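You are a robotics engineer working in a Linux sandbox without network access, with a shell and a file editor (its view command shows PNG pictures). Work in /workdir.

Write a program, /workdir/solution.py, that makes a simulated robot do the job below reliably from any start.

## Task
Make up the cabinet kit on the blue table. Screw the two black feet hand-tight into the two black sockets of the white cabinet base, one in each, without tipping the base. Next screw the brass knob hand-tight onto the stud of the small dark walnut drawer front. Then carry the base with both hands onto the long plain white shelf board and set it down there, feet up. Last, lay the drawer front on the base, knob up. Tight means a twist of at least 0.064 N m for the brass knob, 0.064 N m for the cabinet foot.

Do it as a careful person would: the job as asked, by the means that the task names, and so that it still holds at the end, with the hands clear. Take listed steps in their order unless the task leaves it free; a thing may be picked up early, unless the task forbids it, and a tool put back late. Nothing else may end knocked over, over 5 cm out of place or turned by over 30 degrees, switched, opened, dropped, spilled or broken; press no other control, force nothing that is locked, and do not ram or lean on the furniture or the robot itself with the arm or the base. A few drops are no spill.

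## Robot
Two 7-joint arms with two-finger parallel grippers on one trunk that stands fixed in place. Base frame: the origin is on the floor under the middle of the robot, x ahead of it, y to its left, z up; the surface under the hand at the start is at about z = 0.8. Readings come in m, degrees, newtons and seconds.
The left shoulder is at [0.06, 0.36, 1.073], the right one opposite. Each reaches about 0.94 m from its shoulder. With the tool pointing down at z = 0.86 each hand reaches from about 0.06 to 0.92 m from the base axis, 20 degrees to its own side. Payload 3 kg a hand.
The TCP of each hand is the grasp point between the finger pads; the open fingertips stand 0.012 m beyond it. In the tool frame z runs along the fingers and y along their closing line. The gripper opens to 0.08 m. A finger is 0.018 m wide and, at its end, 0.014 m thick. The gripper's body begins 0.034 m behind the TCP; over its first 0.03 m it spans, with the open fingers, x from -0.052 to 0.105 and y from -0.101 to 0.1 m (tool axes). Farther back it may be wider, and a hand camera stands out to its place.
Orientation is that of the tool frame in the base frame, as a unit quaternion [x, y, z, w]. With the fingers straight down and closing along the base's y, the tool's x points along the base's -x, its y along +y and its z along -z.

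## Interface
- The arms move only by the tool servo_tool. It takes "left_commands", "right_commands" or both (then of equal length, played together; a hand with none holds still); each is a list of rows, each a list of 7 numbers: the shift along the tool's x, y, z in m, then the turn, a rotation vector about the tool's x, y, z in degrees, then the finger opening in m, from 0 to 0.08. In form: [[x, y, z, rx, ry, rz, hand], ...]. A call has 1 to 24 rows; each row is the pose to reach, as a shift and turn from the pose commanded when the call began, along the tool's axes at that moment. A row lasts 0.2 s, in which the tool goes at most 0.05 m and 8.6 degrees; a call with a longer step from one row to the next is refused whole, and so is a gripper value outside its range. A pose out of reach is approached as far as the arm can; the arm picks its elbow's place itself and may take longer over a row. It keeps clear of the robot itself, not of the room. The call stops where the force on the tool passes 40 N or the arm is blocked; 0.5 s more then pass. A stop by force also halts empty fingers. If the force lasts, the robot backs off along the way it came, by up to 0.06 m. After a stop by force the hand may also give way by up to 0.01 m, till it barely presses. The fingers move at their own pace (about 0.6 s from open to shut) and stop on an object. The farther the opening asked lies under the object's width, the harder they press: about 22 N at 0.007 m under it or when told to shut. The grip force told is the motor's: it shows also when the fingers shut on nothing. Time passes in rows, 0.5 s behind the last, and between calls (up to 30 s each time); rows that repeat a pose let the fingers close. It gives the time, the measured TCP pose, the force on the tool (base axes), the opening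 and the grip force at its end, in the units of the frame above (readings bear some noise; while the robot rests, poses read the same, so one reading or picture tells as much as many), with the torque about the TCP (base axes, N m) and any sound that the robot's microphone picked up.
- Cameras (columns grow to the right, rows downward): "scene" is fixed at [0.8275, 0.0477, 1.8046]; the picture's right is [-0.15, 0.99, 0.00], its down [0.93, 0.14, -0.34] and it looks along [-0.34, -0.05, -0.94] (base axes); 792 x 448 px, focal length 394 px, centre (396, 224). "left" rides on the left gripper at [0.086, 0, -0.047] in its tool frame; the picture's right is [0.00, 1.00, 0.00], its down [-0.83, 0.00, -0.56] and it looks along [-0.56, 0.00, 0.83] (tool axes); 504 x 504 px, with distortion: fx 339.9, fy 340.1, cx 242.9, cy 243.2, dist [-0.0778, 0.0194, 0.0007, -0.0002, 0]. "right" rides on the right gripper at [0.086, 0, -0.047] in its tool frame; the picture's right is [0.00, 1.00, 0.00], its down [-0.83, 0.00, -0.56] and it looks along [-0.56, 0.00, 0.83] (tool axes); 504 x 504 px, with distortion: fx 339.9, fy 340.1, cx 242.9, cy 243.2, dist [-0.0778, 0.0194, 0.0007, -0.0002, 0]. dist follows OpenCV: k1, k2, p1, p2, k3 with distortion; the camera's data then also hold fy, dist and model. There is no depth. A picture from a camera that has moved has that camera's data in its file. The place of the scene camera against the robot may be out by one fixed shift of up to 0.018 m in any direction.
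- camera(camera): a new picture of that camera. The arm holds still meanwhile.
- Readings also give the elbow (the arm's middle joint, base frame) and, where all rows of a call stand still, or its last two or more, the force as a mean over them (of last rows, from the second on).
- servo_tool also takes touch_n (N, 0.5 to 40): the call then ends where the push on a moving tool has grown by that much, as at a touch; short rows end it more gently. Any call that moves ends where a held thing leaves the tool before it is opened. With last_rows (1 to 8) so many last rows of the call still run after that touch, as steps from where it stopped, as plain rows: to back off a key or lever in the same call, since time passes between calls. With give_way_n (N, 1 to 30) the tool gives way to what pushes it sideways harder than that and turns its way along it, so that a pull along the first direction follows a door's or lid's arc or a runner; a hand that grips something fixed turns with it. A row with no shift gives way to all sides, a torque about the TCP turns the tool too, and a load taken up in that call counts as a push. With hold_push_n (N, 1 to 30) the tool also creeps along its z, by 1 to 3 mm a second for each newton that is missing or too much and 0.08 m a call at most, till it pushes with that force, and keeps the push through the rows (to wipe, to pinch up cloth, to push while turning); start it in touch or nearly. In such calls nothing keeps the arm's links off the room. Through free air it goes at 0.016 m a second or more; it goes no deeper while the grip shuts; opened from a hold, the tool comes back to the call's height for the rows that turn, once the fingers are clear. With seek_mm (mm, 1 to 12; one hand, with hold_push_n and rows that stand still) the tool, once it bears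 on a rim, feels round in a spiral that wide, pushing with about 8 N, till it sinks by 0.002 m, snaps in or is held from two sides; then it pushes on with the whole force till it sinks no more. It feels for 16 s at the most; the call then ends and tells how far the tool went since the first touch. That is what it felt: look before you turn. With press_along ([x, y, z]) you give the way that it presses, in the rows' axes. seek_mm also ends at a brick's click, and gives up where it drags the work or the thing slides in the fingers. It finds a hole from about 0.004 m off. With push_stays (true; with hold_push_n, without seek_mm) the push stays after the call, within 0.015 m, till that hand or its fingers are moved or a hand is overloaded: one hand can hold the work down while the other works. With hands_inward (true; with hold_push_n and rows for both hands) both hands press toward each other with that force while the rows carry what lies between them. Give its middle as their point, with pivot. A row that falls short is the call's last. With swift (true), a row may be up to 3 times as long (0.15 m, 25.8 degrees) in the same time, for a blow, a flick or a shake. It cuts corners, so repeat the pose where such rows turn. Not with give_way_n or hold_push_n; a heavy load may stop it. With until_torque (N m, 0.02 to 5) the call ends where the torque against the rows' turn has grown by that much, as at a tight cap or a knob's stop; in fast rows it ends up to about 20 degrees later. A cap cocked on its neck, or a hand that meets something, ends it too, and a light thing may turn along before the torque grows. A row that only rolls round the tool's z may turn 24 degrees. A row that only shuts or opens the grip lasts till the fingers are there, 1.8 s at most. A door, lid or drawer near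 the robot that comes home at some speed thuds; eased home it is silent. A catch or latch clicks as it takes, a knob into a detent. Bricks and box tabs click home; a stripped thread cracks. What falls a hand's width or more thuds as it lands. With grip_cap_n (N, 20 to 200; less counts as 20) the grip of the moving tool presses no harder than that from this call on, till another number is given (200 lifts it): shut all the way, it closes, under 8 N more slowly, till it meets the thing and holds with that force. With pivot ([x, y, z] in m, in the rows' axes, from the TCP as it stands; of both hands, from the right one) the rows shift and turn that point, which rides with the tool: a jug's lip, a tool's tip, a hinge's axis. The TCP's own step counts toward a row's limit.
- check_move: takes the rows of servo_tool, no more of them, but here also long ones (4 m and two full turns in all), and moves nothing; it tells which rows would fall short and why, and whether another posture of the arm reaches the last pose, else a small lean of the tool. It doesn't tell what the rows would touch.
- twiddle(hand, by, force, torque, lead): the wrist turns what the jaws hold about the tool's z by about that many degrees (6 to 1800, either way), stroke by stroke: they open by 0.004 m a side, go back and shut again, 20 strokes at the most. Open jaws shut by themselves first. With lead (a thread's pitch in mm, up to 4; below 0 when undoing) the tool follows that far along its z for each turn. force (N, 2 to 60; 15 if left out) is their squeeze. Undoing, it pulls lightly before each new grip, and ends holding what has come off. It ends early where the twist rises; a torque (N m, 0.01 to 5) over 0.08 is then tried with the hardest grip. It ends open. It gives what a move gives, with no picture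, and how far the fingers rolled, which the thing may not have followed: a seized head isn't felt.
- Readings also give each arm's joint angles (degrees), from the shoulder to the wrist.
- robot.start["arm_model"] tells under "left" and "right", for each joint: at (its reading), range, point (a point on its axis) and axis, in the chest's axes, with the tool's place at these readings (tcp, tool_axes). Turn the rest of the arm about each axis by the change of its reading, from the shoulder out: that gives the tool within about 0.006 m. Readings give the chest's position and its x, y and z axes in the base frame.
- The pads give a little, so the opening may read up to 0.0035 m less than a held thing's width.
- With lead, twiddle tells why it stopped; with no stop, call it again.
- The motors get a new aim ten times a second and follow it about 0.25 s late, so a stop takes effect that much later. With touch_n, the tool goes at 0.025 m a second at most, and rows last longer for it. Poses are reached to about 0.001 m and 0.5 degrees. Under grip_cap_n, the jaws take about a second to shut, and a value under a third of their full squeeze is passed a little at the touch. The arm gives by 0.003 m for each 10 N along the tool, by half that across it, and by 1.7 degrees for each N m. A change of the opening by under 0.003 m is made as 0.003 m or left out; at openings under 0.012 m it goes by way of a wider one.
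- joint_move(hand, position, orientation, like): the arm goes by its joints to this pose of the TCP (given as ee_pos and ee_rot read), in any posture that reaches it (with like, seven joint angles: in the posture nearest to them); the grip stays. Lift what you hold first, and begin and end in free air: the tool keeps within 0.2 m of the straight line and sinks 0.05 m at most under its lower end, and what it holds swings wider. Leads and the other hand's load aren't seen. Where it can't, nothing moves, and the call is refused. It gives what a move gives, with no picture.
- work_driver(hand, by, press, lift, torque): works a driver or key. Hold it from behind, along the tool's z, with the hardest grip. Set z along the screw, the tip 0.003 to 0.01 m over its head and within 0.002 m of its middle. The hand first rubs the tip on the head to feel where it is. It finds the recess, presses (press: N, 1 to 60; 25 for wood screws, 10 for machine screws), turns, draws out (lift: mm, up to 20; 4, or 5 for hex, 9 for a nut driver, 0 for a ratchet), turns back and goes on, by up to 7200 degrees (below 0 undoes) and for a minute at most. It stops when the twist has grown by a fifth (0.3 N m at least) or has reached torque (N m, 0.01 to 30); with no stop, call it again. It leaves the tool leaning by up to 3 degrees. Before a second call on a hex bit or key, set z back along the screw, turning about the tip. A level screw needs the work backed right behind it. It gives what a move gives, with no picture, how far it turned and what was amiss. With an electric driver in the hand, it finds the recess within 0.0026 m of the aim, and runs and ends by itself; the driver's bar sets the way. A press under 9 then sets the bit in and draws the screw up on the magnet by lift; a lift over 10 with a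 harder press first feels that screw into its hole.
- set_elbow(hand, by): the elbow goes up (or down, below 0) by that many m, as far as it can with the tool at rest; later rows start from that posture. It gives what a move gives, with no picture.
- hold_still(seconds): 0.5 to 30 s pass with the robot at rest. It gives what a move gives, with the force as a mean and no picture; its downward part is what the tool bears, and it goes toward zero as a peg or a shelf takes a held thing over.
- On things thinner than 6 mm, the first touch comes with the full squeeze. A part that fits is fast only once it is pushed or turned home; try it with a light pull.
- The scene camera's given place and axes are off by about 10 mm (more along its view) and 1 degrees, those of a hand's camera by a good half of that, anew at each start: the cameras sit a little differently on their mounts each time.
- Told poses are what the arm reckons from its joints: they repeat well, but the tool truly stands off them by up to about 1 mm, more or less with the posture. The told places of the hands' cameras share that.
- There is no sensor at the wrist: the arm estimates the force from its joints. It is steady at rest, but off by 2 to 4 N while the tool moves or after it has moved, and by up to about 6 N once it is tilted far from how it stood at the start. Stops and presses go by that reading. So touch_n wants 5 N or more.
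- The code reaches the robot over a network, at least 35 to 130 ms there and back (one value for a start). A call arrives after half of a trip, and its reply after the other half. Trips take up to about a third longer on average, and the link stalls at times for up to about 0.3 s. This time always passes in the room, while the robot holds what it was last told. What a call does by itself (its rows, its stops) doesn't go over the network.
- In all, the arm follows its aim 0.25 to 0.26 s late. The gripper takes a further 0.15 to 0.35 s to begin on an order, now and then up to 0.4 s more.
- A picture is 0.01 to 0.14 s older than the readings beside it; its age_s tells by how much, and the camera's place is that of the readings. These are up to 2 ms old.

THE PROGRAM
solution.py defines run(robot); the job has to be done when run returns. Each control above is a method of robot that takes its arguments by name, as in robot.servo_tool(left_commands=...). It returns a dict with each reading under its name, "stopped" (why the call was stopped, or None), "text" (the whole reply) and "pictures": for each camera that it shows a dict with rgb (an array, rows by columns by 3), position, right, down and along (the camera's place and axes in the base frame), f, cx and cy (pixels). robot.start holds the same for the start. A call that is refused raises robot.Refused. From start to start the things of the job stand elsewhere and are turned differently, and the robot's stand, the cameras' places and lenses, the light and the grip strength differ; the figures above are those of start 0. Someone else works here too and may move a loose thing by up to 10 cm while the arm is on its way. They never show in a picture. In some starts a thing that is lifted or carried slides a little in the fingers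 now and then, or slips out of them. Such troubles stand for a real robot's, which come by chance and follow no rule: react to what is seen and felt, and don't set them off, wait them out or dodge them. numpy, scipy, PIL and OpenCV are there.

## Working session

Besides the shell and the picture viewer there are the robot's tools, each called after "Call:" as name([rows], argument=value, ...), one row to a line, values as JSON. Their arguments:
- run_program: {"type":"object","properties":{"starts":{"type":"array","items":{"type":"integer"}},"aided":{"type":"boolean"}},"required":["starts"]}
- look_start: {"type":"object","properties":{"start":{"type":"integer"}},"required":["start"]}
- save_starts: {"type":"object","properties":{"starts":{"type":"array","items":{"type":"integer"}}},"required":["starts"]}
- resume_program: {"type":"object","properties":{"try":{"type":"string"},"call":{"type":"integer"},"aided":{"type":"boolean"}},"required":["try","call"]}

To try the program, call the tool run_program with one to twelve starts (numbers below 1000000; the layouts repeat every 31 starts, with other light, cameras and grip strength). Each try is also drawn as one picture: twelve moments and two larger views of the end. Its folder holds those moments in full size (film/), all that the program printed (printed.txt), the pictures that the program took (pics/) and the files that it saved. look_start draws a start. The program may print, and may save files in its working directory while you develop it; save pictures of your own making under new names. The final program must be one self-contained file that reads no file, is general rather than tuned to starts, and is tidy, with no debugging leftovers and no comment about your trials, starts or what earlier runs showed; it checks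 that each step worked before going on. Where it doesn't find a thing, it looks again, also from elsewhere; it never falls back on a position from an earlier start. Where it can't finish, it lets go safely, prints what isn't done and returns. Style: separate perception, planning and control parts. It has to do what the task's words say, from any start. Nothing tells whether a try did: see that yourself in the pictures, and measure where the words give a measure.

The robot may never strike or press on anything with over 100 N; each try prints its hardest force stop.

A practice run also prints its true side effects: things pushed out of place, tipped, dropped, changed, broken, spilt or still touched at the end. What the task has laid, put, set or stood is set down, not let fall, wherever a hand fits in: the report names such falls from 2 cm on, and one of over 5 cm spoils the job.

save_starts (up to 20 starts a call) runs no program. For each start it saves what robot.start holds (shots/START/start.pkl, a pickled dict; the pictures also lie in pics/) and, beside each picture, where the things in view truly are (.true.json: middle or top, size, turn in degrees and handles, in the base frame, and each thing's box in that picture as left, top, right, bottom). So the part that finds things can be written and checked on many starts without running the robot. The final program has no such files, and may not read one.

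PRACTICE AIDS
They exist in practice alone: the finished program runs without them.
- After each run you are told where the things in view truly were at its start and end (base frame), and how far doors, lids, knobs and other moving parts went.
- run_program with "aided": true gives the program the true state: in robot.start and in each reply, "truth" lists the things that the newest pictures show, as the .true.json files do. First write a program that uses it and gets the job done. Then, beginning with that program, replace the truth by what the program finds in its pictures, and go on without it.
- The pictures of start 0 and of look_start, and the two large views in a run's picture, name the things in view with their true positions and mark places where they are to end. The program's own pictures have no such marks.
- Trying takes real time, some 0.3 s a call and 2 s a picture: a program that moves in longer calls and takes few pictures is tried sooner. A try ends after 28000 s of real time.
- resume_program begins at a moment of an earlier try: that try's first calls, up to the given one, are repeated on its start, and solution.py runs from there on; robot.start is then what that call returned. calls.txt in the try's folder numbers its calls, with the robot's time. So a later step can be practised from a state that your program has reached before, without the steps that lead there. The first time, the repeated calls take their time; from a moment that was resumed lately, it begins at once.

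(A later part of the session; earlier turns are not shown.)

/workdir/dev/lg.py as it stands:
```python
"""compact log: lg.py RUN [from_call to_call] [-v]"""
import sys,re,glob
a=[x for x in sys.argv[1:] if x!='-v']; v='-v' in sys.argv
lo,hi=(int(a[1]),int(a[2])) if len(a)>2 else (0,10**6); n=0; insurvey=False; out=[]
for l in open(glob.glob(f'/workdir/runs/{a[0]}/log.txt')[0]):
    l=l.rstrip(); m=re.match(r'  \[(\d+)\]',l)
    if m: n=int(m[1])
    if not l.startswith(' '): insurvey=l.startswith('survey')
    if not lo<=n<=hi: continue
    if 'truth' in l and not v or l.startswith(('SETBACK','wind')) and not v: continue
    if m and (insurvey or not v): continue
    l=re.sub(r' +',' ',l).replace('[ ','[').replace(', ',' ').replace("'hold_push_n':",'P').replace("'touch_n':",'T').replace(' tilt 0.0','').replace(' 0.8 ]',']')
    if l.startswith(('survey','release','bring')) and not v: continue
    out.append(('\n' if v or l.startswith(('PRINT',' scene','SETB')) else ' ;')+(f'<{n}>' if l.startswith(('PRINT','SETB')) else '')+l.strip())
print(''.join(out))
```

Call:
run_program(starts=[104,107,111,116,117,118,119,120,121,122], aided=true)

```text
start 104: the program ran to its end; ended at 484 s after 233 calls; force stops 0; side effects: none; picture: runs/035_start104/film.png
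truly, at the start (base frame, m): upturned cabinet base middle [0.75, -0.05, 0.815], turned -180.0 degrees; walnut drawer front middle [0.836, 0.238, 0.809], turned -136.0 degrees; white cabinet shelf middle [0.384, -0.156, 0.808], turned 87.0 degrees; brass knob middle [0.7, 0.15, 0.814], turned 90.0 degrees; cabinet foot middle [0.68, -0.25, 0.839], turned 90.0 degrees; meter power button middle [0.67, 0.365, 0.836], slid to -0.0 (shut 0.0, open 0.003); moisture meter middle [0.641, 0.365, 0.814], turned 90.0 degrees; nail batten middle [0.39, 0.37, 0.819], turned 92.0 degrees; cabinet foot middle [0.83, -0.25, 0.839], turned 90.0 degrees; cordless driver middle [0.58, 0.537, 0.83], turned 90.0 degrees
truly, at the end (base frame, m): upturned cabinet base middle [0.385, -0.155, 0.831], turned 87.0 degrees; walnut drawer front middle [0.384, -0.155, 0.843], turned 177.0 degrees; white cabinet shelf middle [0.384, -0.156, 0.808], turned 87.0 degrees; first nail middle [0.392, 0.31, 0.854], slid to 0.0 (shut 0.0, open 0.02); nail batten middle [0.39, 0.37, 0.819], turned 92.0 degrees; cordless driver middle [0.58, 0.537, 0.83], turned 90.0 degrees; cabinet foot middle [0.38, -0.245, 0.885], turned -97.0 degrees; meter power button middle [0.67, 0.365, 0.836], slid to -0.0 (shut 0.0, open 0.003); moisture meter middle [0.641, 0.365, 0.814], turned 90.0 degrees; rubber mallet middle [0.305, 0.56, 0.829], turned -90.0 degrees; cordless driver battery middle [0.688, 0.52, 0.83], turned 90.0 degrees; brass knob middle [0.384, -0.155, 0.866], turned -105.0 degrees; table fence middle [0.585, -0.761, 0.82], slid to 0.0 (shut 0.0, open 0.42); cabinet foot middle [0.389, -0.066, 0.885], turned -166.0 degrees
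truly, parts that move: meter power button slides from 0 (shut) to 3 (open) mm: -0 at the start, -0 to -0 on the way, -0 at the end; first nail slides from 0 (shut) to 20 (open) mm: 0 at the start, 0 to 0 on the way, 0 at the end; second nail slides from 0 (shut) to 20 (open) mm: 0 at the start, 0 to 0 on the way, 0 at the end; third castor fork turns from 0 (shut) to 360 (open) degrees: 0 at the start, 0 to 0 on the way, 0 at the end; third castor wheel turns from 0 (shut) to 360 (open) degrees: -0 at the start, -0 to -0 on the way, -0 at the end; table fence slides from 0 (shut) to 420 (open) mm: 0 at the start, 0 to 0 on the way, 0 at the end
The job is done.

start 107: the program ran to its end; ended at 649 s after 381 calls; force stops 2, the hardest at 40 N; side effects: none; picture: runs/035_start107/film.png
truly, at the start (base frame, m): upturned cabinet base middle [0.75, 0.0, 0.815], turned 180.0 degrees; walnut drawer front middle [0.792, 0.281, 0.809], turned -175.0 degrees; white cabinet shelf middle [0.4, 0.0, 0.808], turned 90.0 degrees; cabinet foot middle [0.68, -0.2, 0.839], turned 90.0 degrees; brass knob middle [0.7, 0.2, 0.814], turned 90.0 degrees; cabinet foot middle [0.83, -0.2, 0.839], turned 90.0 degrees; meter power button middle [0.67, 0.415, 0.836], slid to -0.0 (shut 0.0, open 0.003); moisture meter middle [0.641, 0.415, 0.814], turned 90.0 degrees; nail batten middle [0.39, 0.42, 0.819], turned 92.0 degrees
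truly, at the end (base frame, m): upturned cabinet base middle [0.4, -0.04, 0.831], turned 90.0 degrees; walnut drawer front middle [0.4, -0.041, 0.843], turned -180.0 degrees; white cabinet shelf middle [0.4, 0.0, 0.808], turned 90.0 degrees; nail batten middle [0.39, 0.42, 0.819], turned 92.0 degrees; meter power button middle [0.67, 0.415, 0.836], slid to -0.0 (shut 0.0, open 0.003); moisture meter middle [0.641, 0.415, 0.814], turned 90.0 degrees; cordless driver middle [0.58, 0.587, 0.83], turned 90.0 degrees; rubber mallet middle [0.305, 0.61, 0.829], turned -90.0 degrees; fence lock lever middle [0.562, -0.715, 0.852], turned to -0.0 degrees (shut 0.0, open 70.0); cabinet foot middle [0.4, -0.13, 0.885], turned -77.0 degrees; table fence middle [0.585, -0.711, 0.82], slid to 0.0 (shut 0.0, open 0.42); cabinet foot middle [0.4, 0.05, 0.885], turned -168.0 degrees
truly, parts that move: meter power button slides from 0 (shut) to 3 (open) mm: -0 at the start, -0 to -0 on the way, -0 at the end; first nail slides from 0 (shut) to 20 (open) mm: 0 at the start, 0 to 0 on the way, 0 at the end; third castor fork turns from 0 (shut) to 360 (open) degrees: 0 at the start, 0 to 0 on the way, 0 at the end; third castor wheel turns from 0 (shut) to 360 (open) degrees: -0 at the start, -0 to -0 on the way, -0 at the end; fence lock lever turns from 0 (shut) to 70 (open) degrees: -0 at the start, -0 to -0 on the way, -0 at the end; table fence slides from 0 (shut) to 420 (open) mm: 0 at the start, 0 to 0 on the way, 0 at the end; driver direction slider slides from 0 (shut) to 20 (open) mm: 10 at the start, 10 to 10 on the way, 10 at the end; driver trigger slides from 0 (shut) to 8 (open) mm: -0 at the start, -0 to -0 on the way, -0 at the end
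Setback: stopped in row 10 (right hand): the held thing left the tool; the commanded pose is now the measured one
Setback: stopped in row 11 (right hand): the held thing left the tool; the commanded pose is now the measured one
Setback: stopped in row 11 (left hand): the force on the tool passed its limit at 40 N (the readings are from after the 
Setback: stopped in row 1 (left hand): the force on the tool passed its limit at 40 N (the readings are from after the s
The job is done.

start 111: the program ran to its end; ended at 463 s after 228 calls; force stops 0; side effects: none; picture: runs/035_start111/film.png
truly, at the start (base frame, m): upturned cabinet base middle [0.75, -0.05, 0.815], turned -180.0 degrees; walnut drawer front middle [0.813, 0.198, 0.809], turned 101.0 degrees; white cabinet shelf middle [0.4, -0.05, 0.808], turned 90.0 degrees; cabinet foot middle [0.68, -0.25, 0.839], turned 90.0 degrees; brass knob middle [0.7, 0.15, 0.814], turned 90.0 degrees; meter power button middle [0.67, 0.365, 0.836], slid to -0.0 (shut 0.0, open 0.003); moisture meter middle [0.641, 0.365, 0.814], turned 90.0 degrees; cabinet foot middle [0.83, -0.25, 0.839], turned 90.0 degrees; nail batten middle [0.39, 0.37, 0.819], turned 92.0 degrees
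truly, at the end (base frame, m): upturned cabinet base middle [0.401, -0.05, 0.831], turned 91.0 degrees; walnut drawer front middle [0.402, -0.049, 0.843], turned 0.0 degrees; white cabinet shelf middle [0.4, -0.05, 0.808], turned 90.0 degrees; first nail middle [0.392, 0.31, 0.854], slid to 0.0 (shut 0.0, open 0.02); nail batten middle [0.39, 0.37, 0.819], turned 92.0 degrees; cordless driver middle [0.58, 0.537, 0.83], turned 90.0 degrees; meter power button middle [0.67, 0.365, 0.836], slid to -0.0 (shut 0.0, open 0.003); moisture meter middle [0.641, 0.365, 0.814], turned 90.0 degrees; cordless driver battery middle [0.688, 0.52, 0.83], turned 90.0 degrees; cabinet foot middle [0.402, -0.14, 0.885], turned -78.0 degrees; cabinet foot middle [0.4, 0.04, 0.885], turned -162.0 degrees; table fence middle [0.585, -0.761, 0.82], slid to 0.0 (shut 0.0, open 0.42)
truly, parts that move: meter power button slides from 0 (shut) to 3 (open) mm: -0 at the start, -0 to -0 on the way, -0 at the end; first nail slides from 0 (shut) to 20 (open) mm: 0 at the start, 0 to 0 on the way, 0 at the end; second nail slides from 0 (shut) to 20 (open) mm: 0 at the start, 0 to 0 on the way, 0 at the end; third castor fork turns from 0 (shut) to 360 (open) degrees: 0 at the start, 0 to 0 on the way, 0 at the end; third castor wheel turns from 0 (shut) to 360 (open) degrees: -0 at the start, -0 to -0 on the way, -0 at the end; second castor fork turns from 0 (shut) to 360 (open) degrees: 0 at the start, 0 to 0 on the way, 0 at the end; second castor wheel turns from 0 (shut) to 360 (open) degrees: -0 at the start, -0 to -0 on the way, -0 at the end; table fence slides from 0 (shut) to 420 (open) mm: 0 at the start, 0 to 0 on the way, 0 at the end
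Setback: stopped in row 17 (left hand): the held thing left the tool; the commanded pose is now the measured one
The job is done.

start 116: the program ran to its end; ended at 437 s after 210 calls; force stops 0; side effects: none; picture: runs/035_start116/film.png
truly, at the start (base frame, m): upturned cabinet base middle [0.75, -0.05, 0.815], turned -180.0 degrees; walnut drawer front middle [0.817, 0.233, 0.809], turned 172.0 degrees; white cabinet shelf middle [0.4, -0.05, 0.808], turned 90.0 degrees; brass knob middle [0.7, 0.15, 0.814], turned 90.0 degrees; meter power button middle [0.67, 0.365, 0.836], slid to -0.0 (shut 0.0, open 0.003); moisture meter middle [0.641, 0.365, 0.814], turned 90.0 degrees; cabinet foot middle [0.68, -0.25, 0.839], turned 90.0 degrees; nail batten middle [0.39, 0.37, 0.819], turned 92.0 degrees; cordless driver battery middle [0.688, 0.52, 0.83], turned 90.0 degrees; cordless driver middle [0.58, 0.537, 0.83], turned 90.0 degrees; cabinet foot middle [0.83, -0.25, 0.839], turned 90.0 degrees; rubber mallet middle [0.305, 0.56, 0.829], turned -90.0 degrees; driver chuck middle [0.525, 0.628, 0.83], turned to -0.0 degrees (shut 0.0, open 360.0)
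truly, at the end (base frame, m): upturned cabinet base middle [0.401, -0.051, 0.831], turned 90.0 degrees; walnut drawer front middle [0.401, -0.052, 0.843], turned -180.0 degrees; white cabinet shelf middle [0.4, -0.05, 0.808], turned 90.0 degrees; first nail middle [0.392, 0.31, 0.854], slid to 0.0 (shut 0.0, open 0.02); nail batten middle [0.39, 0.37, 0.819], turned 92.0 degrees; cordless driver middle [0.58, 0.537, 0.83], turned 90.0 degrees; meter power button middle [0.67, 0.365, 0.836], slid to -0.0 (shut 0.0, open 0.003); driver trigger middle [0.57, 0.555, 0.83], slid to -0.0 (shut 0.0, open 0.008); moisture meter middle [0.641, 0.365, 0.814], turned 90.0 degrees; rubber mallet middle [0.305, 0.56, 0.829], turned -90.0 degrees; cordless driver battery middle [0.688, 0.52, 0.83], turned 90.0 degrees; driver chuck middle [0.525, 0.628, 0.83], turned to -0.0 degrees (shut 0.0, open 360.0); cabinet foot middle [0.401, -0.141, 0.885], turned -80.0 degrees; cabinet foot middle [0.4, 0.039, 0.885], turned -162.0 degrees; table fence middle [0.585, -0.761, 0.82], slid to 0.0 (shut 0.0, open 0.42)
truly, parts that move: meter power button slides from 0 (shut) to 3 (open) mm: -0 at the start, -0 to -0 on the way, -0 at the end; driver chuck turns from 0 (shut) to 360 (open) degrees: -0 at the start, -0 to -0 on the way, -0 at the end; first nail slides from 0 (shut) to 20 (open) mm: 0 at the start, 0 to 0 on the way, 0 at the end; second nail slides from 0 (shut) to 20 (open) mm: 0 at the start, 0 to 0 on the way, 0 at the end; third castor fork turns from 0 (shut) to 360 (open) degrees: 0 at the start, 0 to 0 on the way, 0 at the end; third castor wheel turns from 0 (shut) to 360 (open) degrees: -0 at the start, -0 to -0 on the way, -0 at the end; table fence slides from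 0 (shut) to 420 (open) mm: 0 at the start, 0 to 0 on the way, 0 at the end; driver trigger slides from 0 (shut) to 8 (open) mm: -0 at the start, -0 to -0 on the way, -0 at the end
The job is done.

start 117: the program ran to its end; ended at 405 s after 197 calls; force stops 0; side effects: none; picture: runs/035_start117/film.png
truly, at the start (base frame, m): upturned cabinet base middle [0.754, -0.076, 0.815], turned 173.0 degrees; walnut drawer front middle [0.819, 0.237, 0.809], turned -40.0 degrees; white cabinet shelf middle [0.4, -0.05, 0.808], turned 90.0 degrees; cabinet foot middle [0.68, -0.25, 0.839], turned 90.0 degrees; meter power button middle [0.67, 0.365, 0.836], slid to -0.0 (shut 0.0, open 0.003); moisture meter middle [0.641, 0.365, 0.814], turned 90.0 degrees; nail batten middle [0.39, 0.37, 0.819], turned 92.0 degrees; brass knob middle [0.7, 0.15, 0.814], turned 90.0 degrees; cabinet foot middle [0.83, -0.25, 0.839], turned 90.0 degrees; driver direction slider middle [0.561, 0.516, 0.853], slid to 0.01 (shut 0.0, open 0.02); cordless driver middle [0.58, 0.537, 0.83], turned 90.0 degrees; driver trigger middle [0.57, 0.555, 0.83], slid to -0.0 (shut 0.0, open 0.008); cordless driver battery middle [0.688, 0.52, 0.83], turned 90.0 degrees; rubber mallet middle [0.305, 0.56, 0.829], turned -90.0 degrees
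truly, at the end (base frame, m): upturned cabinet base middle [0.401, -0.05, 0.831], turned 91.0 degrees; walnut drawer front middle [0.403, -0.052, 0.843], turned 1.0 degrees; white cabinet shelf middle [0.4, -0.05, 0.808], turned 90.0 degrees; driver direction slider middle [0.561, 0.516, 0.853], slid to 0.01 (shut 0.0, open 0.02); first nail middle [0.392, 0.31, 0.854], slid to 0.0 (shut 0.0, open 0.02); nail batten middle [0.39, 0.37, 0.819], turned 92.0 degrees; cordless driver middle [0.58, 0.537, 0.83], turned 90.0 degrees; meter power button middle [0.67, 0.365, 0.836], slid to -0.0 (shut 0.0, open 0.003); driver trigger middle [0.57, 0.555, 0.83], slid to -0.0 (shut 0.0, open 0.008); moisture meter middle [0.641, 0.365, 0.814], turned 90.0 degrees; rubber mallet middle [0.305, 0.56, 0.829], turned -90.0 degrees; cordless driver battery middle [0.688, 0.52, 0.83], turned 90.0 degrees; driver chuck middle [0.525, 0.628, 0.83], turned to -0.0 degrees (shut 0.0, open 360.0); cabinet foot middle [0.402, -0.14, 0.885], turned -79.0 degrees; fence lock lever middle [0.563, -0.765, 0.852], turned to -0.0 degrees (shut 0.0, open 70.0); cabinet foot middle [0.4, 0.04, 0.885], turned -156.0 degrees
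truly, parts that move: meter power button slides from 0 (shut) to 3 (open) mm: -0 at the start, -0 to -0 on the way, -0 at the end; driver direction slider slides from 0 (shut) to 20 (open) mm: 10 at the start, 10 to 10 on the way, 10 at the end; driver trigger slides from 0 (shut) to 8 (open) mm: -0 at the start, -0 to -0 on the way, -0 at the end; first nail slides from 0 (shut) to 20 (open) mm: 0 at the start, 0 to 0 on the way, 0 at the end; second nail slides from 0 (shut) to 20 (open) mm: 0 at the start, 0 to 0 on the way, 0 at the end; driver chuck turns from 0 (shut) to 360 (open) degrees: -0 at the start, -0 to -0 on the way, -0 at the end; third castor fork turns from 0 (shut) to 360 (open) degrees: 0 at the start, 0 to 0 on the way, 0 at the end; third castor wheel turns from 0 (shut) to 360 (open) degrees: -0 at the start, -0 to -0 on the way, -0 at the end
The job is done.

start 118: the program ran to its end; ended at 415 s after 196 calls; force stops 0; side effects: none; picture: runs/035_start118/film.png
truly, at the start (base frame, m): upturned cabinet base middle [0.75, -0.05, 0.815], turned 180.0 degrees; walnut drawer front middle [0.789, 0.259, 0.809], turned 101.0 degrees; white cabinet shelf middle [0.387, -0.068, 0.808], turned 98.0 degrees; meter power button middle [0.67, 0.365, 0.836], slid to -0.0 (shut 0.0, open 0.003); moisture meter middle [0.641, 0.365, 0.814], turned 90.0 degrees; cabinet foot middle [0.68, -0.25, 0.839], turned 90.0 degrees; brass knob middle [0.7, 0.15, 0.814], turned 90.0 degrees; nail batten middle [0.39, 0.37, 0.819], turned 92.0 degrees; cordless driver battery middle [0.688, 0.52, 0.83], turned 90.0 degrees; cordless driver middle [0.58, 0.537, 0.83], turned 90.0 degrees; cabinet foot middle [0.83, -0.25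, 0.839], turned 90.0 degrees; rubber mallet middle [0.305, 0.56, 0.829], turned -90.0 degrees
truly, at the end (base frame, m): upturned cabinet base middle [0.403, 0.035, 0.831], turned 98.0 degrees; walnut drawer front middle [0.404, 0.035, 0.843], turned 8.0 degrees; white cabinet shelf middle [0.387, -0.068, 0.808], turned 98.0 degrees; driver direction slider middle [0.561, 0.516, 0.853], slid to 0.01 (shut 0.0, open 0.02); first nail middle [0.392, 0.31, 0.854], slid to 0.0 (shut 0.0, open 0.02); nail batten middle [0.39, 0.37, 0.819], turned 92.0 degrees; cordless driver middle [0.58, 0.537, 0.83], turned 90.0 degrees; meter power button middle [0.67, 0.365, 0.836], slid to -0.0 (shut 0.0, open 0.003); driver trigger middle [0.57, 0.555, 0.83], slid to -0.0 (shut 0.0, open 0.008); moisture meter middle [0.641, 0.365, 0.814], turned 90.0 degrees; rubber mallet middle [0.305, 0.56, 0.829], turned -90.0 degrees; cordless driver battery middle [0.688, 0.52, 0.83], turned 90.0 degrees; driver chuck middle [0.525, 0.628, 0.83], turned to -0.0 degrees (shut 0.0, open 360.0); cabinet foot middle [0.391, 0.124, 0.885], turned -155.0 degrees; table fence middle [0.585, -0.761, 0.82], slid to 0.0 (shut 0.0, open 0.42); brass knob middle [0.404, 0.035, 0.866], turned -151.0 degrees
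truly, parts that move: meter power button slides from 0 (shut) to 3 (open) mm: -0 at the start, -0 to -0 on the way, -0 at the end; first nail slides from 0 (shut) to 20 (open) mm: 0 at the start, 0 to 0 on the way, 0 at the end; second nail slides from 0 (shut) to 20 (open) mm: 0 at the start, 0 to 0 on the way, 0 at the end; third castor fork turns from 0 (shut) to 360 (open) degrees: 0 at the start, 0 to 0 on the way, 0 at the end; third castor wheel turns from 0 (shut) to 360 (open) degrees: -0 at the start, -0 to -0 on the way, -0 at the end; driver direction slider slides from 0 (shut) to 20 (open) mm: 10 at the start, 10 to 10 on the way, 10 at the end; driver trigger slides from 0 (shut) to 8 (open) mm: -0 at the start, -0 to -0 on the way, -0 at the end; driver chuck turns from 0 (shut) to 360 (open) degrees: -0 at the start, -0 to -0 on the way, -0 at the end
The job is done.

start 119: the program ran to its end; ended at 447 s after 217 calls; force stops 0; side effects: none; picture: runs/035_start119/film.png
truly, at the start (base frame, m): upturned cabinet base middle [0.75, 0.0, 0.815], turned 180.0 degrees; walnut drawer front middle [0.86, 0.262, 0.809], turned 122.0 degrees; white cabinet shelf middle [0.4, 0.0, 0.808], turned 90.0 degrees; cabinet foot middle [0.68, -0.2, 0.839], turned 90.0 degrees; first nail middle [0.392, 0.36, 0.854], slid to 0.0 (shut 0.0, open 0.02); brass knob middle [0.7, 0.2, 0.814], turned 90.0 degrees; nail batten middle [0.39, 0.42, 0.819], turned 92.0 degrees; meter power button middle [0.67, 0.415, 0.836], slid to -0.0 (shut 0.0, open 0.003); moisture meter middle [0.641, 0.415, 0.814], turned 90.0 degrees; cabinet foot middle [0.83, -0.2, 0.839], turned 90.0 degrees; driver direction slider middle [0.561, 0.566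, 0.853], slid to 0.01 (shut 0.0, open 0.02); rubber mallet middle [0.305, 0.61, 0.829], turned -90.0 degrees; cordless driver middle [0.58, 0.587, 0.83], turned 90.0 degrees
truly, at the end (base frame, m): upturned cabinet base middle [0.401, -0.04, 0.831], turned 90.0 degrees; walnut drawer front middle [0.402, -0.04, 0.843], turned 0.0 degrees; white cabinet shelf middle [0.4, 0.0, 0.808], turned 90.0 degrees; nail batten middle [0.39, 0.42, 0.819], turned 92.0 degrees; driver direction slider middle [0.561, 0.566, 0.853], slid to 0.01 (shut 0.0, open 0.02); meter power button middle [0.67, 0.415, 0.836], slid to -0.0 (shut 0.0, open 0.003); moisture meter middle [0.641, 0.415, 0.814], turned 90.0 degrees; cordless driver middle [0.58, 0.587, 0.83], turned 90.0 degrees; driver trigger middle [0.57, 0.605, 0.83], slid to -0.0 (shut 0.0, open 0.008); rubber mallet middle [0.305, 0.61, 0.829], turned -90.0 degrees; cordless driver battery middle [0.688, 0.57, 0.83], turned 90.0 degrees; fence lock lever middle [0.562, -0.715, 0.852], turned to -0.0 degrees (shut 0.0, open 70.0); cabinet foot middle [0.401, -0.13, 0.885], turned -76.0 degrees; driver chuck middle [0.525, 0.678, 0.83], turned to -0.0 degrees (shut 0.0, open 360.0); table fence middle [0.585, -0.711, 0.82], slid to 0.0 (shut 0.0, open 0.42); cabinet foot middle [0.401, 0.05, 0.885], turned -163.0 degrees
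truly, parts that move: first nail slides from 0 (shut) to 20 (open) mm: 0 at the start, 0 to 0 on the way, 0 at the end; meter power button slides from 0 (shut) to 3 (open) mm: -0 at the start, -0 to -0 on the way, -0 at the end; driver direction slider slides from 0 (shut) to 20 (open) mm: 10 at the start, 10 to 10 on the way, 10 at the end; driver trigger slides from 0 (shut) to 8 (open) mm: -0 at the start, -0 to -0 on the way, -0 at the end; driver chuck turns from 0 (shut) to 360 (open) degrees: -0 at the start, -0 to -0 on the way, -0 at the end; third castor fork turns from 0 (shut) to 360 (open) degrees: 0 at the start, 0 to 0 on the way, 0 at the end; third castor wheel turns from 0 (shut) to 360 (open) degrees: -0 at the start, -0 to -0 on the way, -0 at the end; second castor fork turns from 0 (shut) to 360 (open) degrees: 0 at the start, 0 to 0 on the way, 0 at the end
The job is done.

start 120: the program ran to its end; ended at 416 s after 198 calls; force stops 0; side effects: none; picture: runs/035_start120/film.png
truly, at the start (base frame, m): upturned cabinet base middle [0.75, 0.0, 0.815], turned -180.0 degrees; walnut drawer front middle [0.831, 0.284, 0.809], turned 11.0 degrees; white cabinet shelf middle [0.4, 0.0, 0.808], turned 90.0 degrees; cabinet foot middle [0.68, -0.2, 0.839], turned 90.0 degrees; cabinet foot middle [0.83, -0.2, 0.839], turned 90.0 degrees; first nail middle [0.392, 0.36, 0.854], slid to 0.0 (shut 0.0, open 0.02); brass knob middle [0.7, 0.2, 0.814], turned 90.0 degrees; nail batten middle [0.39, 0.42, 0.819], turned 92.0 degrees; meter power button middle [0.67, 0.415, 0.836], slid to -0.0 (shut 0.0, open 0.003); moisture meter middle [0.641, 0.415, 0.814], turned 90.0 degrees
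truly, at the end (base frame, m): upturned cabinet base middle [0.402, -0.04, 0.831], turned 91.0 degrees; walnut drawer front middle [0.403, -0.04, 0.843], turned 0.0 degrees; white cabinet shelf middle [0.4, 0.0, 0.808], turned 90.0 degrees; nail batten middle [0.39, 0.42, 0.819], turned 92.0 degrees; meter power button middle [0.67, 0.415, 0.836], slid to -0.0 (shut 0.0, open 0.003); moisture meter middle [0.641, 0.415, 0.814], turned 90.0 degrees; cordless driver middle [0.58, 0.587, 0.83], turned 90.0 degrees; fence lock lever middle [0.563, -0.715, 0.852], turned to -0.0 degrees (shut 0.0, open 70.0); cabinet foot middle [0.403, -0.13, 0.885], turned -79.0 degrees; table fence middle [0.585, -0.711, 0.82], slid to 0.0 (shut 0.0, open 0.42); cabinet foot middle [0.401, 0.05, 0.885], turned -163.0 degrees
truly, parts that move: first nail slides from 0 (shut) to 20 (open) mm: 0 at the start, 0 to 0 on the way, 0 at the end; meter power button slides from 0 (shut) to 3 (open) mm: -0 at the start, -0 to -0 on the way, -0 at the end; third castor fork turns from 0 (shut) to 360 (open) degrees: 0 at the start, 0 to 0 on the way, 0 at the end; third castor wheel turns from 0 (shut) to 360 (open) degrees: -0 at the start, -0 to -0 on the way, -0 at the end; second castor fork turns from 0 (shut) to 360 (open) degrees: 0 at the start, 0 to 0 on the way, 0 at the end; second castor wheel turns from 0 (shut) to 360 (open) degrees: -0 at the start, -0 to -0 on the way, -0 at the end; fence lock lever turns from 0 (shut) to 70 (open) degrees: -0 at the start, -0 to -0 on the way, -0 at the end; table fence slides from 0 (shut) to 420 (open) mm: 0 at the start, 0 to 0 on the way, 0 at the end
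The job is done.

start 121: the program ran to its end; ended at 415 s after 203 calls; force stops 0; side effects: none; picture: runs/035_start121/film.png
truly, at the start (base frame, m): upturned cabinet base middle [0.7, 0.0, 0.815], turned 180.0 degrees; walnut drawer front middle [0.817, 0.251, 0.809], turned 114.0 degrees; white cabinet shelf middle [0.35, 0.0, 0.808], turned 90.0 degrees; cabinet foot middle [0.63, -0.2, 0.839], turned 90.0 degrees; brass knob middle [0.65, 0.2, 0.814], turned 90.0 degrees; meter power button middle [0.62, 0.415, 0.836], slid to -0.0 (shut 0.0, open 0.003); moisture meter middle [0.591, 0.415, 0.814], turned 90.0 degrees; nail batten middle [0.34, 0.42, 0.819], turned 92.0 degrees; cabinet foot middle [0.78, -0.2, 0.839], turned 90.0 degrees; driver direction slider middle [0.511, 0.566, 0.853], slid to 0.01 (shut 0.0, open 0.02); cordless driver middle [0.53, 0.587, 0.83], turned 90.0 degrees; rubber mallet middle [0.255, 0.61, 0.829], turned -90.0 degrees; cordless driver battery middle [0.638, 0.57, 0.83], turned 90.0 degrees; driver trigger middle [0.52, 0.605, 0.83], slid to -0.0 (shut 0.0, open 0.008)
truly, at the end (base frame, m): upturned cabinet base middle [0.35, 0.081, 0.831], turned 89.0 degrees; walnut drawer front middle [0.351, 0.081, 0.843], turned -1.0 degrees; white cabinet shelf middle [0.35, 0.0, 0.808], turned 90.0 degrees; meter power button middle [0.62, 0.415, 0.836], slid to -0.0 (shut 0.0, open 0.003); moisture meter middle [0.591, 0.415, 0.814], turned 90.0 degrees; nail batten middle [0.34, 0.42, 0.819], turned 92.0 degrees; cordless driver middle [0.53, 0.587, 0.83], turned 90.0 degrees; cabinet foot middle [0.351, 0.171, 0.885], turned -163.0 degrees; cordless driver battery middle [0.638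, 0.57, 0.83], turned 90.0 degrees; fence lock lever middle [0.512, -0.715, 0.852], turned to -0.0 degrees (shut 0.0, open 70.0); rubber mallet middle [0.255, 0.61, 0.829], turned -90.0 degrees; table fence middle [0.535, -0.711, 0.82], slid to 0.0 (shut 0.0, open 0.42); brass knob middle [0.351, 0.081, 0.866], turned 171.0 degrees
truly, parts that move: meter power button slides from 0 (shut) to 3 (open) mm: -0 at the start, -0 to -0 on the way, -0 at the end; driver direction slider slides from 0 (shut) to 20 (open) mm: 10 at the start, 10 to 10 on the way, 10 at the end; driver trigger slides from 0 (shut) to 8 (open) mm: -0 at the start, -0 to -0 on the way, -0 at the end; first nail slides from 0 (shut) to 20 (open) mm: 0 at the start, 0 to 0 on the way, 0 at the end; driver chuck turns from 0 (shut) to 360 (open) degrees: -0 at the start, -0 to -0 on the way, -0 at the end; third castor fork turns from 0 (shut) to 360 (open) degrees: 0 at the start, 0 to 0 on the way, 0 at the end; third castor wheel turns from 0 (shut) to 360 (open) degrees: -0 at the start, -0 to -0 on the way, -0 at the end; fence lock lever turns from 0 (shut) to 70 (open) degrees: -0 at the start, -0 to -0 on the way, -0 at the end
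The job is done.

start 122: the program ran to its end; ended at 405 s after 200 calls; force stops 0; side effects: none; picture: runs/035_start122/film.png
truly, at the start (base frame, m): upturned cabinet base middle [0.706, -0.143, 0.815], turned 178.0 degrees; walnut drawer front middle [0.774, 0.216, 0.809], turned 86.0 degrees; white cabinet shelf middle [0.35, -0.1, 0.808], turned 90.0 degrees; brass knob middle [0.65, 0.1, 0.814], turned 90.0 degrees; cabinet foot middle [0.63, -0.3, 0.839], turned 90.0 degrees; meter power button middle [0.62, 0.315, 0.836], slid to -0.0 (shut 0.0, open 0.003); moisture meter middle [0.591, 0.315, 0.814], turned 90.0 degrees; nail batten middle [0.34, 0.32, 0.819], turned 92.0 degrees; cabinet foot middle [0.78, -0.3, 0.839], turned 90.0 degrees; cordless driver battery middle [0.638, 0.47, 0.83], turned 90.0 degrees; cordless driver middle [0.53, 0.487, 0.83], turned 90.0 degrees
truly, at the end (base frame, m): upturned cabinet base middle [0.351, -0.099, 0.831], turned 91.0 degrees; walnut drawer front middle [0.352, -0.098, 0.843], turned 0.0 degrees; white cabinet shelf middle [0.35, -0.1, 0.808], turned 90.0 degrees; driver direction slider middle [0.511, 0.466, 0.853], slid to 0.01 (shut 0.0, open 0.02); cordless driver middle [0.53, 0.487, 0.83], turned 90.0 degrees; meter power button middle [0.62, 0.315, 0.836], slid to -0.0 (shut 0.0, open 0.003); cordless driver battery middle [0.638, 0.47, 0.83], turned 90.0 degrees; moisture meter middle [0.591, 0.315, 0.814], turned 90.0 degrees; nail batten middle [0.34, 0.32, 0.819], turned 92.0 degrees; cabinet foot middle [0.352, -0.189, 0.885], turned -81.0 degrees; brass knob middle [0.352, -0.098, 0.866], turned -164.0 degrees; hammer middle [0.38, 0.62, 0.816], turned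 90.0 degrees
truly, parts that move: meter power button slides from 0 (shut) to 3 (open) mm: -0 at the start, -0 to -0 on the way, -0 at the end; first nail slides from 0 (shut) to 20 (open) mm: 0 at the start, 0 to 0 on the way, 0 at the end; second nail slides from 0 (shut) to 20 (open) mm: 0 at the start, 0 to 0 on the way, 0 at the end; driver direction slider slides from 0 (shut) to 20 (open) mm: 10 at the start, 10 to 10 on the way, 10 at the end; driver trigger slides from 0 (shut) to 8 (open) mm: -0 at the start, -0 to -0 on the way, -0 at the end; third castor fork turns from 0 (shut) to 360 (open) degrees: 0 at the start, 0 to 0 on the way, 0 at the end; third castor wheel turns from 0 (shut) to 360 (open) degrees: -0 at the start, -0 to -0 on the way, -0 at the end; second castor fork turns from 0 (shut) to 360 (open) degrees: 0 at the start, 0 to 0 on the way, 0 at the end
The job is done.
```

```bash
cd /workdir/dev; python3 st.py 035; python3 lg.py 035_start107 -v 2>&1 | grep -n -i -B22 -A14 "row 11 (left" | cut -c1-260 | head -90
```

```text
035_start104 t4.3 0 -0 5 SWING -21 5 t4.4 0 -0 7 DRAG t0.8 t3.8 3 0 4 CARRY SWING -1 7 CARRY LAY_F t-0.1 | min foot 0.56 like 0.85  
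035_start107 <16 Setback: stopped in row 10 (right hand): the held thing left the tool; the commanded pose is no> <35 Setback: stopped in row 11 (right hand): the held thing left the tool; the commanded pose is no> t4.7 0 0! SWING -2 5! t4.4 0 0 6! DRAG t-0.3 t3.2 <182 Setback: stopped in row 11 (left hand): the force on the tool passed its limit at 40 N (the rea> IS_AT -0 True 0 0 0 -0 0 0 0 -0 -0 0 0 -0 -0 0 -1 0 -0 -0 0 -0 0 0 0 -0 -0 <250 Setback: stopped in row 1 (left hand): the force on the tool passed its limit at 40 N (the read> IS_AT -0 True 0 0 0 -0 0 0 0 -0 0 0 -0 -0 0 0 -0 -0 0 -0 2 14 CARRY LAY_F t0.1 | min foot 0.55 front 0.65 like 0.84  
035_start111 t4.5 0 -0 5 SWING -6 5 t4.3 -0 0 7 DRAG t0.4 t3.3 3 0 4 CARRY LAY_F <197 Setback: stopped in row 17 (left hand): the held thing left the tool; the commanded pose is now> LAY_F t-0.1 | min foot 0.57 like 0.84  
035_start116 t4.2 0 0 4 SWING -6 5! t4.7 0 0 6 DRAG t0.3 t3.2 3 0 3 CARRY LAY_F t-0.1 | min foot 0.63 like 0.87 tilt 1
035_start117 t4.3 -0 0 4! SWING -4 6 t4.6 -0 0 7 t3.5 2 -0 4 CARRY LAY_F t-0.1 | min foot 0.58 like 0.86 tilt 1
035_start118 t4.5 0 0! SWING -9 6 t4.3 0 -0 7 t4.2 4 0 2 7 CARRY LAY_F t0.6 | min foot 0.56 like 0.85 tilt 1
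035_start119 t4.2 0 0 6! SWING -4 6 t4.4 1 0 6 DRAG t0.3 t2.9 2 0 2 6 CARRY LAY_F t-0.2 | min foot 0.58 like 0.85  
035_start120 t5.0 1 0 3! SWING -6 6! t5.4 -0 0 6 t3.4 3 -0 1 4 CARRY LAY_F t0.5 | min foot 0.57 like 0.83 tilt 1
035_start121 t4.6 0 0 2 2 4 SWING -7 6 t4.7 1 -0 7 t3.7 2 0 5 CARRY LAY_F t0.8 | min foot 0.62 like 0.85  
035_start122 t4.4 0 0! SWING -10 5! t13.8 IS_AT 0 False held[-9.3,2.6,13.8]/3.1 t3.9 1 0 6 t2.8 3 0 4 CARRY LAY_F t-0.6 | min foot 0.59 like 0.88  
274-[176] shot 68 left
275-again knob 0.89 dz -1.0
276-held [1.2 0.4 0. ] tilt 0.3 err [-0.5 0.3 0.4] 0
277-bring
278-truth knob [0.789 0.313 0.844] 120.0 0
279-[177] t 363.6 12 l [0.7891 0.3148 0.8497] roll 144/155 lean 0.3 F [-0.2 -0.3 -0.3] Tz 0.17 w 0.0307
280-truth knob [0.79 0.314 0.845] 120.0 0
281-[178] t 364.5 1 l [0.7902 0.3158 0.8507] roll 144/155 lean 0.4 F [0.6 -0.8 -0.5] Tz 0.08 w 0.0307
282-truth knob [0.791 0.314 0.845] 120.0 0
283-[179] shot 69 left
284-again knob 0.89 dz -0.4
285-held [-0.2 0. 0. ] tilt 0.4 err [-1. 0.4 0.2] 0
286-again front 1.0 dz -1.7 err [-1.1 2.3] -0.3
287-seat err [-0.4 0.2 0. ] by board [-1.1 2.3 0. ]
288-truth knob [0.793 0.303 0.846] 120.0 0
289-[180] t 366.1 2 l [0.7928 0.3047 0.8519] roll 145/156 lean 0.1 F [0.8 -0.5 -1.0] Tz 0.08 w 0.0307
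290-truth knob [0.794 0.304 0.835] 120.0 0
291-[181] t 368.3 11 {T 6} l [0.7935 0.3054 0.8417] roll 145/156 lean 0.6 F [0.0 0.1 0.5] Tz -0.03 w 0.0307 TOUCH
292-touch 3.2
293-wind drawer front 0 470.0 5
294-truth front [0.794 0.3 0.811] -175.0 3
295-truth knob [0.794 0.301 0.838] 54.0 3
296:[182] t 371.1 20 {P 5} l [0.7949 0.303 0.8414] roll 77/92 lean 0.6 F [-0.3 -1.5 -0.4] Tz -0.12 w 0.0318 stopped in row 11 (left hand): the force on the tool passed its limit at 40 N (the readings are from after the stop); the commanded pose is now the meas
297:<182>SETBACK in wind stopped in row 11 (left hand): the force on the tool passed its limit at 40 N (the readings are from after the stop); the commanded pose is now the measured one
298:<182>SETBACK in fit_part stopped in row 11 (left hand): the force on the tool passed its limit at 40 N (the readings are from after the stop); the commanded pose is now the measured one
299:<182>PRINT Setback: stopped in row 11 (left hand): the force on the tool passed its limit at 40 N (the readings are from after the stop); the commanded pose is now the measured one
300-let_go
301-release
302-truth front [0.794 0.302 0.809] -175.0 0
303-truth knob [0.794 0.302 0.835] 54.0 0
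304-[183] t 372.3 1 l [0.7954 0.3028 0.8421] roll 78/92 lean 0.6 F [-1.0 -1.2 -0.6] Tz -0.07 w 0.0549
305-[184] t 373.5 3 l [0.7944 0.3036 0.8975] roll 77/91 lean 0.6 F [-0.2 -1.2 -2.6] Tz 0.02 w 0.0549
306-survey
307-scene [] 5.8 s | shelf [0.4004 -0.0007] 90.0 | base [0.7046 -0.0141] -98.9 | drawer front [0.7923 0.3019] 5.4 | knob [0.7933 0.3022 0.818 ] tilt 0 like 0.91
308-<193>PRINT Next: screw in a knob of the drawer front.
309-fit_part drawer front
310-take left knob
311-[194] t 395.6 24 l [0.7731 0.2919 1.0016] roll 114/127 lean 3.9 F [-0.9 -0.5 0.4] Tz -0.04 w 0.0549 r [0.5005 -0.4395 1.0797] roll -35/-39 lean 0.0 F [-0.5 0.3 -1.2] Tz -0.02 w 0.08
312-[195] t 397.6 7 l [0.7928 0.3019 0.8944] roll 145/157 lean 0.0 F [0.4 -0.6 0.2] Tz -0.04 w 0.0549 r [0.4987 -0.44 1.0809] roll -35/-39 lean 0.0 F [0.4 0.5 -0.2] Tz 0.05 w 0.08
313-[196] shot 76 left
```

```bash
cd /workdir/dev; python3 lg.py 035_start107 -v 2>&1 | sed -n '232,273p' | cut -c1-200; echo ...; python3 lg.py 035_start107 197 312 -v 2>&1 | grep -v -E "^(again|turned|wind|.*shot )" | cut -c1-130 | awk 'NR<22 || (NR>50 && NR<85) || NR>105'
```

```text
truth foot [0.718 0.074 0.869] -177.0 0
[140] t 294.9 3 {P 5} r [0.6909 -0.104 0.9008] roll -116/-105 lean 0.2 F [0.9 0.7 3.8] Tz 0.77 w 0.0554
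[141] shot 53 right
again base 0.9 dz -0.8 err [0.6 -0.6] 0.0
turned 5.7 Tz 0.77
rel [167 258]
release
[142] t 296.8 1 r [0.6909 -0.104 0.9008] roll -116/-105 lean 0.2 F [-0.6 0.5 -2.5] Tz 0.12 w 0.08
[143] t 298.0 3 r [0.69 -0.1047 0.9518] roll -117/-107 lean 0.2 F [0.8 -0.9 -1.0] Tz -0.04 w 0.08
[144] t 298.8 1 r [0.6909 -0.1043 0.9559] roll -116/-106 lean 0.2 F [-0.1 0.1 -1.8] Tz -0.04 w 0.08
survey
scene [] 6.0 s | shelf [0.4002 -0.0006] 90.0 | base [0.7045 -0.014] -98.9 | drawer front [0.7907 0.2807] 4.9 | knob [0.6999 0.1999] tilt 0 like 0.90
<154>PRINT Next: screw in a knob of the drawer front.
fit_part drawer front
arrange drawer front
drag drawer front left
[155] t 322.6 18 l [0.7969 0.3051 0.8866] roll 45/64 lean 12.3 F [-0.5 -0.2 0.8] Tz -0.03 w 0.0 r [0.4998 -0.4409 1.0805] roll -34/-43 lean 0.2 F [1.4 -1.6 -1.2] Tz 0.19 w 0.08
[156] shot 60 left
again front 0.97 dz -1.3 err [2. 0.4] 0.0
[157] t 325.3 9 {T 10} l [0.7972 0.3054 0.8412] roll 45/66 lean 12.0 F [0.1 -0.7 -0.1] Tz 0.1 w 0.0
[158] t 327.6 9 {T 6} l [0.7972 0.3055 0.8313] roll 45/66 lean 11.8 F [-0.1 -0.3 1.5] Tz 0.12 w 0.0 TOUCH
touch -0.3
truth front [0.793 0.281 0.809] -175.0 0
[159] t 328.8 3 {P 10} l [0.7976 0.3054 0.8314] roll 45/66 lean 12.1 F [-1.8 0.2 8.1] Tz 0.06 w 0.0
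truth front [0.794 0.304 0.809] -175.0 0
[160] t 330.2 4 {P 10} l [0.7986 0.3282 0.8313] roll 43/64 lean 12.2 F [0.8 -4.4 9.8] Tz -0.09 w 0.0
survey
truth front [0.793 0.304 0.809] -175.0 0
scene [] 5.8 s | shelf [0.4005 -0.0006] 90.0 | base [0.7045 -0.014] -98.9 | drawer front [0.7911 0.3034] 4.6 | knob [0.6997 0.2] tilt 0 like 0.89
<169>PRINT Next: screw in a knob of the drawer front.
fit_part drawer front
take left knob
[170] t 352.7 24 l [0.6984 0.2009 0.9782] roll 119/132 lean 0.6 F [-0.1 -0.3 -0.2] Tz 0.17 w 0.0547 r [0.5002 -0.4398 1.0795] roll -35/-40 lean 0.3 F [-0.4 -0.6 -1.9] Tz 0.01 w 0.08
[171] t 354.1 4 l [0.7001 0.2001 0.876] roll 125/141 lean 0.3 F [-0.5 0.2 0.0] Tz -0.01 w 0.0547 r [0.5002 -0.4399 1.0794] roll -35/-40 lean 0.3 F [-0.3 0.3 -2.8] Tz -0.1 w 0.08
[172] shot 67 left
again knob 0.86 dz -0.0 err [0.1 1.1]
[173] t 357.3 12 {T 10} l [0.7002 0.2013 0.8205] roll 125/142 lean 0.1 F [-0.5 -0.2 -0.3] Tz 0.14 w 0.0547
truth knob [0.7 0.2 0.815] 90.0 0
[174] t 359.0 1 l [0.7001 0.2015 0.8205] roll 125/142 lean 0.1 F [-0.4 -0.2 -0.4] Tz 0.15 w 0.0307
mate drawer front 0
truth knob [0.7 0.2 0.826] 90.0 0
[175] t 360.0 2 l [0.7004 0.2017 0.8319] roll 125/142 lean 0.1 F [-0.5 -0.8 -0.7] Tz 0.1 w 0.0307
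...

[197] t 400.8 12 {T 10} l [0.7935 0.3035 0.8391] roll 145/158 lean 0.0 F [0.6 0.2 0.7] Tz 0.06 w 0.0549
[198] t 402.0 1 l [0.7935 0.3035 0.8391] roll 145/158 lean 0.0 F [0.6 0.3 0.7] Tz 0.06 w 0.0318
is_attached drawer front 0
truth front [0.782 0.303 0.809] -175.0 0
truth knob [0.782 0.303 0.835] 54.0 0
[199] t 403.6 5 l [0.7814 0.3039 0.8391] roll 145/158 lean 0.0 F [1.5 -2.3 -0.2] Tz 0.09 w 0.0318
-> True
tighten drawer front 0
truth front [0.783 0.303 0.809] -175.0 0
truth knob [0.783 0.303 0.835] 47.0 0
[202] t 405.2 3 {P 12} l [0.7825 0.3041 0.839] roll 138/152 lean 0.1 F [0.9 -3.5 9.5] Tz -0.07 w 0.0318
truth knob [0.783 0.303 0.835] 40.0 0
[204] t 406.6 3 {P 12} l [0.7826 0.3041 0.8389] roll 131/145 lean 0.2 F [-0.4 -1.7 9.5] Tz 0.08 w 0.0318
truth knob [0.783 0.303 0.835] 33.0 0
[206] t 407.9 3 {P 12} l [0.7828 0.3041 0.8389] roll 124/138 lean 0.2 F [-3.7 -1.6 16.5] Tz 0.11 w 0.0318
truth knob [0.783 0.303 0.835] 26.0 0
[208] t 409.3 3 {P 12} l [0.783 0.3041 0.8388] roll 117/132 lean 0.1 F [-1.0 -0.2 12.2] Tz 0.0 w 0.0318
truth knob [0.783 0.303 0.835] 19.0 0
[210] t 410.7 3 {P 12} l [0.7833 0.304 0.8388] roll 110/125 lean 0.2 F [-1.9 -0.8 11.2] Tz -0.07 w 0.0318
truth knob [0.783 0.303 0.835] 12.0 0
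truth knob [0.783 0.303 0.834] 176.0 0
[242] t 432.9 3 {P 12} l [0.7825 0.3035 0.8376] roll -93/-69 lean 0.1 F [-2.3 -0.3 13.1] Tz -0.03 w 0.0318
truth knob [0.783 0.303 0.834] 162.0 0
[244] t 434.3 3 {P 12} l [0.7823 0.3037 0.8375] roll -107/-82 lean 0.2 F [-2.3 -1.5 11.7] Tz -0.03 w 0.0318
truth knob [0.783 0.303 0.834] 148.0 0
[246] t 435.6 3 {P 12} l [0.7824 0.3038 0.8374] roll -121/-96 lean 0.2 F [-1.6 -1.6 12.3] Tz -0.19 w 0.0318
truth knob [0.783 0.303 0.834] 134.0 0
[248] t 437.1 3 {P 12} l [0.7824 0.3039 0.8373] roll -135/-110 lean 0.2 F [-0.5 -1.7 9.6] Tz 0.01 w 0.0318
truth front [0.783 0.3 0.811] -174.0 2
truth knob [0.783 0.301 0.835] 135.0 2
[250] t 438.3 1 l [0.7826 0.3021 0.8376] roll -135/-110 lean 0.5 F [-2.0 -0.1 0.1] Tz 0.09 w 0.0419 stopped in row 1 (left hand): 
<250>SETBACK in wind stopped in row 1 (left hand): the force on the tool passed its limit at 40 N (the readings are from after the
<250>SETBACK in tighten stopped in row 1 (left hand): the force on the tool passed its limit at 40 N (the readings are from after 
<250>SETBACK in fit_part stopped in row 1 (left hand): the force on the tool passed its limit at 40 N (the readings are from after
<250>PRINT Setback: stopped in row 1 (left hand): the force on the tool passed its limit at 40 N (the readings are from after the 
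let_go
release
truth front [0.783 0.302 0.809] -174.0 0
truth knob [0.783 0.302 0.834] 135.0 0
[251] t 439.5 1 l [0.7827 0.302 0.8381] roll -135/-110 lean 0.5 F [-1.5 0.3 -0.4] Tz 0.08 w 0.055
[252] t 440.7 3 l [0.7821 0.3034 0.8923] roll -135/-111 lean 0.5 F [-0.4 -0.9 -0.6] Tz 0.02 w 0.055
survey
scene [] 9.5 s | shelf [0.4005 -0.0006] 90.1 | base [0.7046 -0.0142] -98.9 | drawer front [0.7821 0.3016] 5.6 | knob [0.7839 0.301
<271>PRINT Next: screw in a knob of the drawer front.
fit_part drawer front
take left knob
[272] t 482.4 24 l [0.7294 0.2835 0.9955] roll 113/127 lean 1.9 F [-1.0 0.2 0.6] Tz 0.06 w 0.055 r [0.4999 -0.4399 1.0784] roll -3
[273] t 484.5 7 l [0.7841 0.3015 0.8954] roll 145/158 lean 0.1 F [0.4 -0.9 0.3] Tz -0.05 w 0.055 r [0.4996 -0.4398 1.08] roll -35/
[275] t 487.6 12 {T 10} l [0.7829 0.3027 0.8386] roll 145/159 lean 0.1 F [-0.8 -0.2 1.3] Tz 0.14 w 0.055
[276] t 489.3 1 l [0.7829 0.303 0.8388] roll 145/159 lean 0.3 F [-1.8 -1.0 1.4] Tz -0.07 w 0.0309
is_attached drawer front 0
truth front [0.772 0.303 0.809] -174.0 0
truth knob [0.772 0.303 0.834] 135.0 0
[277] t 490.7 4 l [0.7713 0.3039 0.8388] roll 145/160 lean 0.3 F [0.3 -1.9 -0.5] Tz 0.05 w 0.0307
[298] t 504.6 3 {P 12} l [0.7721 0.3034 0.8381] roll 61/81 lean 0.4 F [1.5 1.2 10.9] Tz 0.03 w 0.0306
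truth knob [0.772 0.303 0.833] 37.0 0
[300] t 505.9 3 {P 12} l [0.7722 0.3031 0.8383] roll 47/68 lean 0.4 F [0.1 0.3 10.6] Tz -0.04 w 0.0306
truth front [0.772 0.303 0.809] -175.0 0
truth knob [0.772 0.303 0.833] 23.0 0
[302] t 507.3 3 {P 12} l [0.7721 0.303 0.8382] roll 33/54 lean 0.3 F [1.8 -0.8 11.9] Tz 0.02 w 0.0306
truth knob [0.772 0.303 0.833] 9.0 0
[304] t 508.7 3 {P 12} l [0.772 0.3028 0.8381] roll 19/41 lean 0.4 F [-0.1 0.9 11.9] Tz -0.03 w 0.0306
truth knob [0.772 0.303 0.833] -5.0 0
[306] t 510.1 3 {P 12} l [0.7719 0.3028 0.838] roll 5/27 lean 0.5 F [0.5 -1.6 11.3] Tz -0.08 w 0.0306
truth front [0.771 0.303 0.809] -174.0 0
truth knob [0.771 0.303 0.833] -19.0 0
[308] t 511.5 3 {P 12} l [0.7717 0.3028 0.838] roll -9/14 lean 0.5 F [-0.6 -0.1 11.6] Tz -0.09 w 0.0306
truth knob [0.771 0.303 0.833] -33.0 0
[310] t 512.8 3 {P 12} l [0.7712 0.303 0.838] roll -23/1 lean 0.5 F [-1.7 -1.1 11.7] Tz -0.04 w 0.0306
truth knob [0.771 0.303 0.833] -47.0 0
[312] t 514.2 3 {P 12} l [0.7711 0.3029 0.8379] roll -37/-13 lean 0.5 F [-1.9 -1.2 12.4] Tz 0.08 w 0.0306
```

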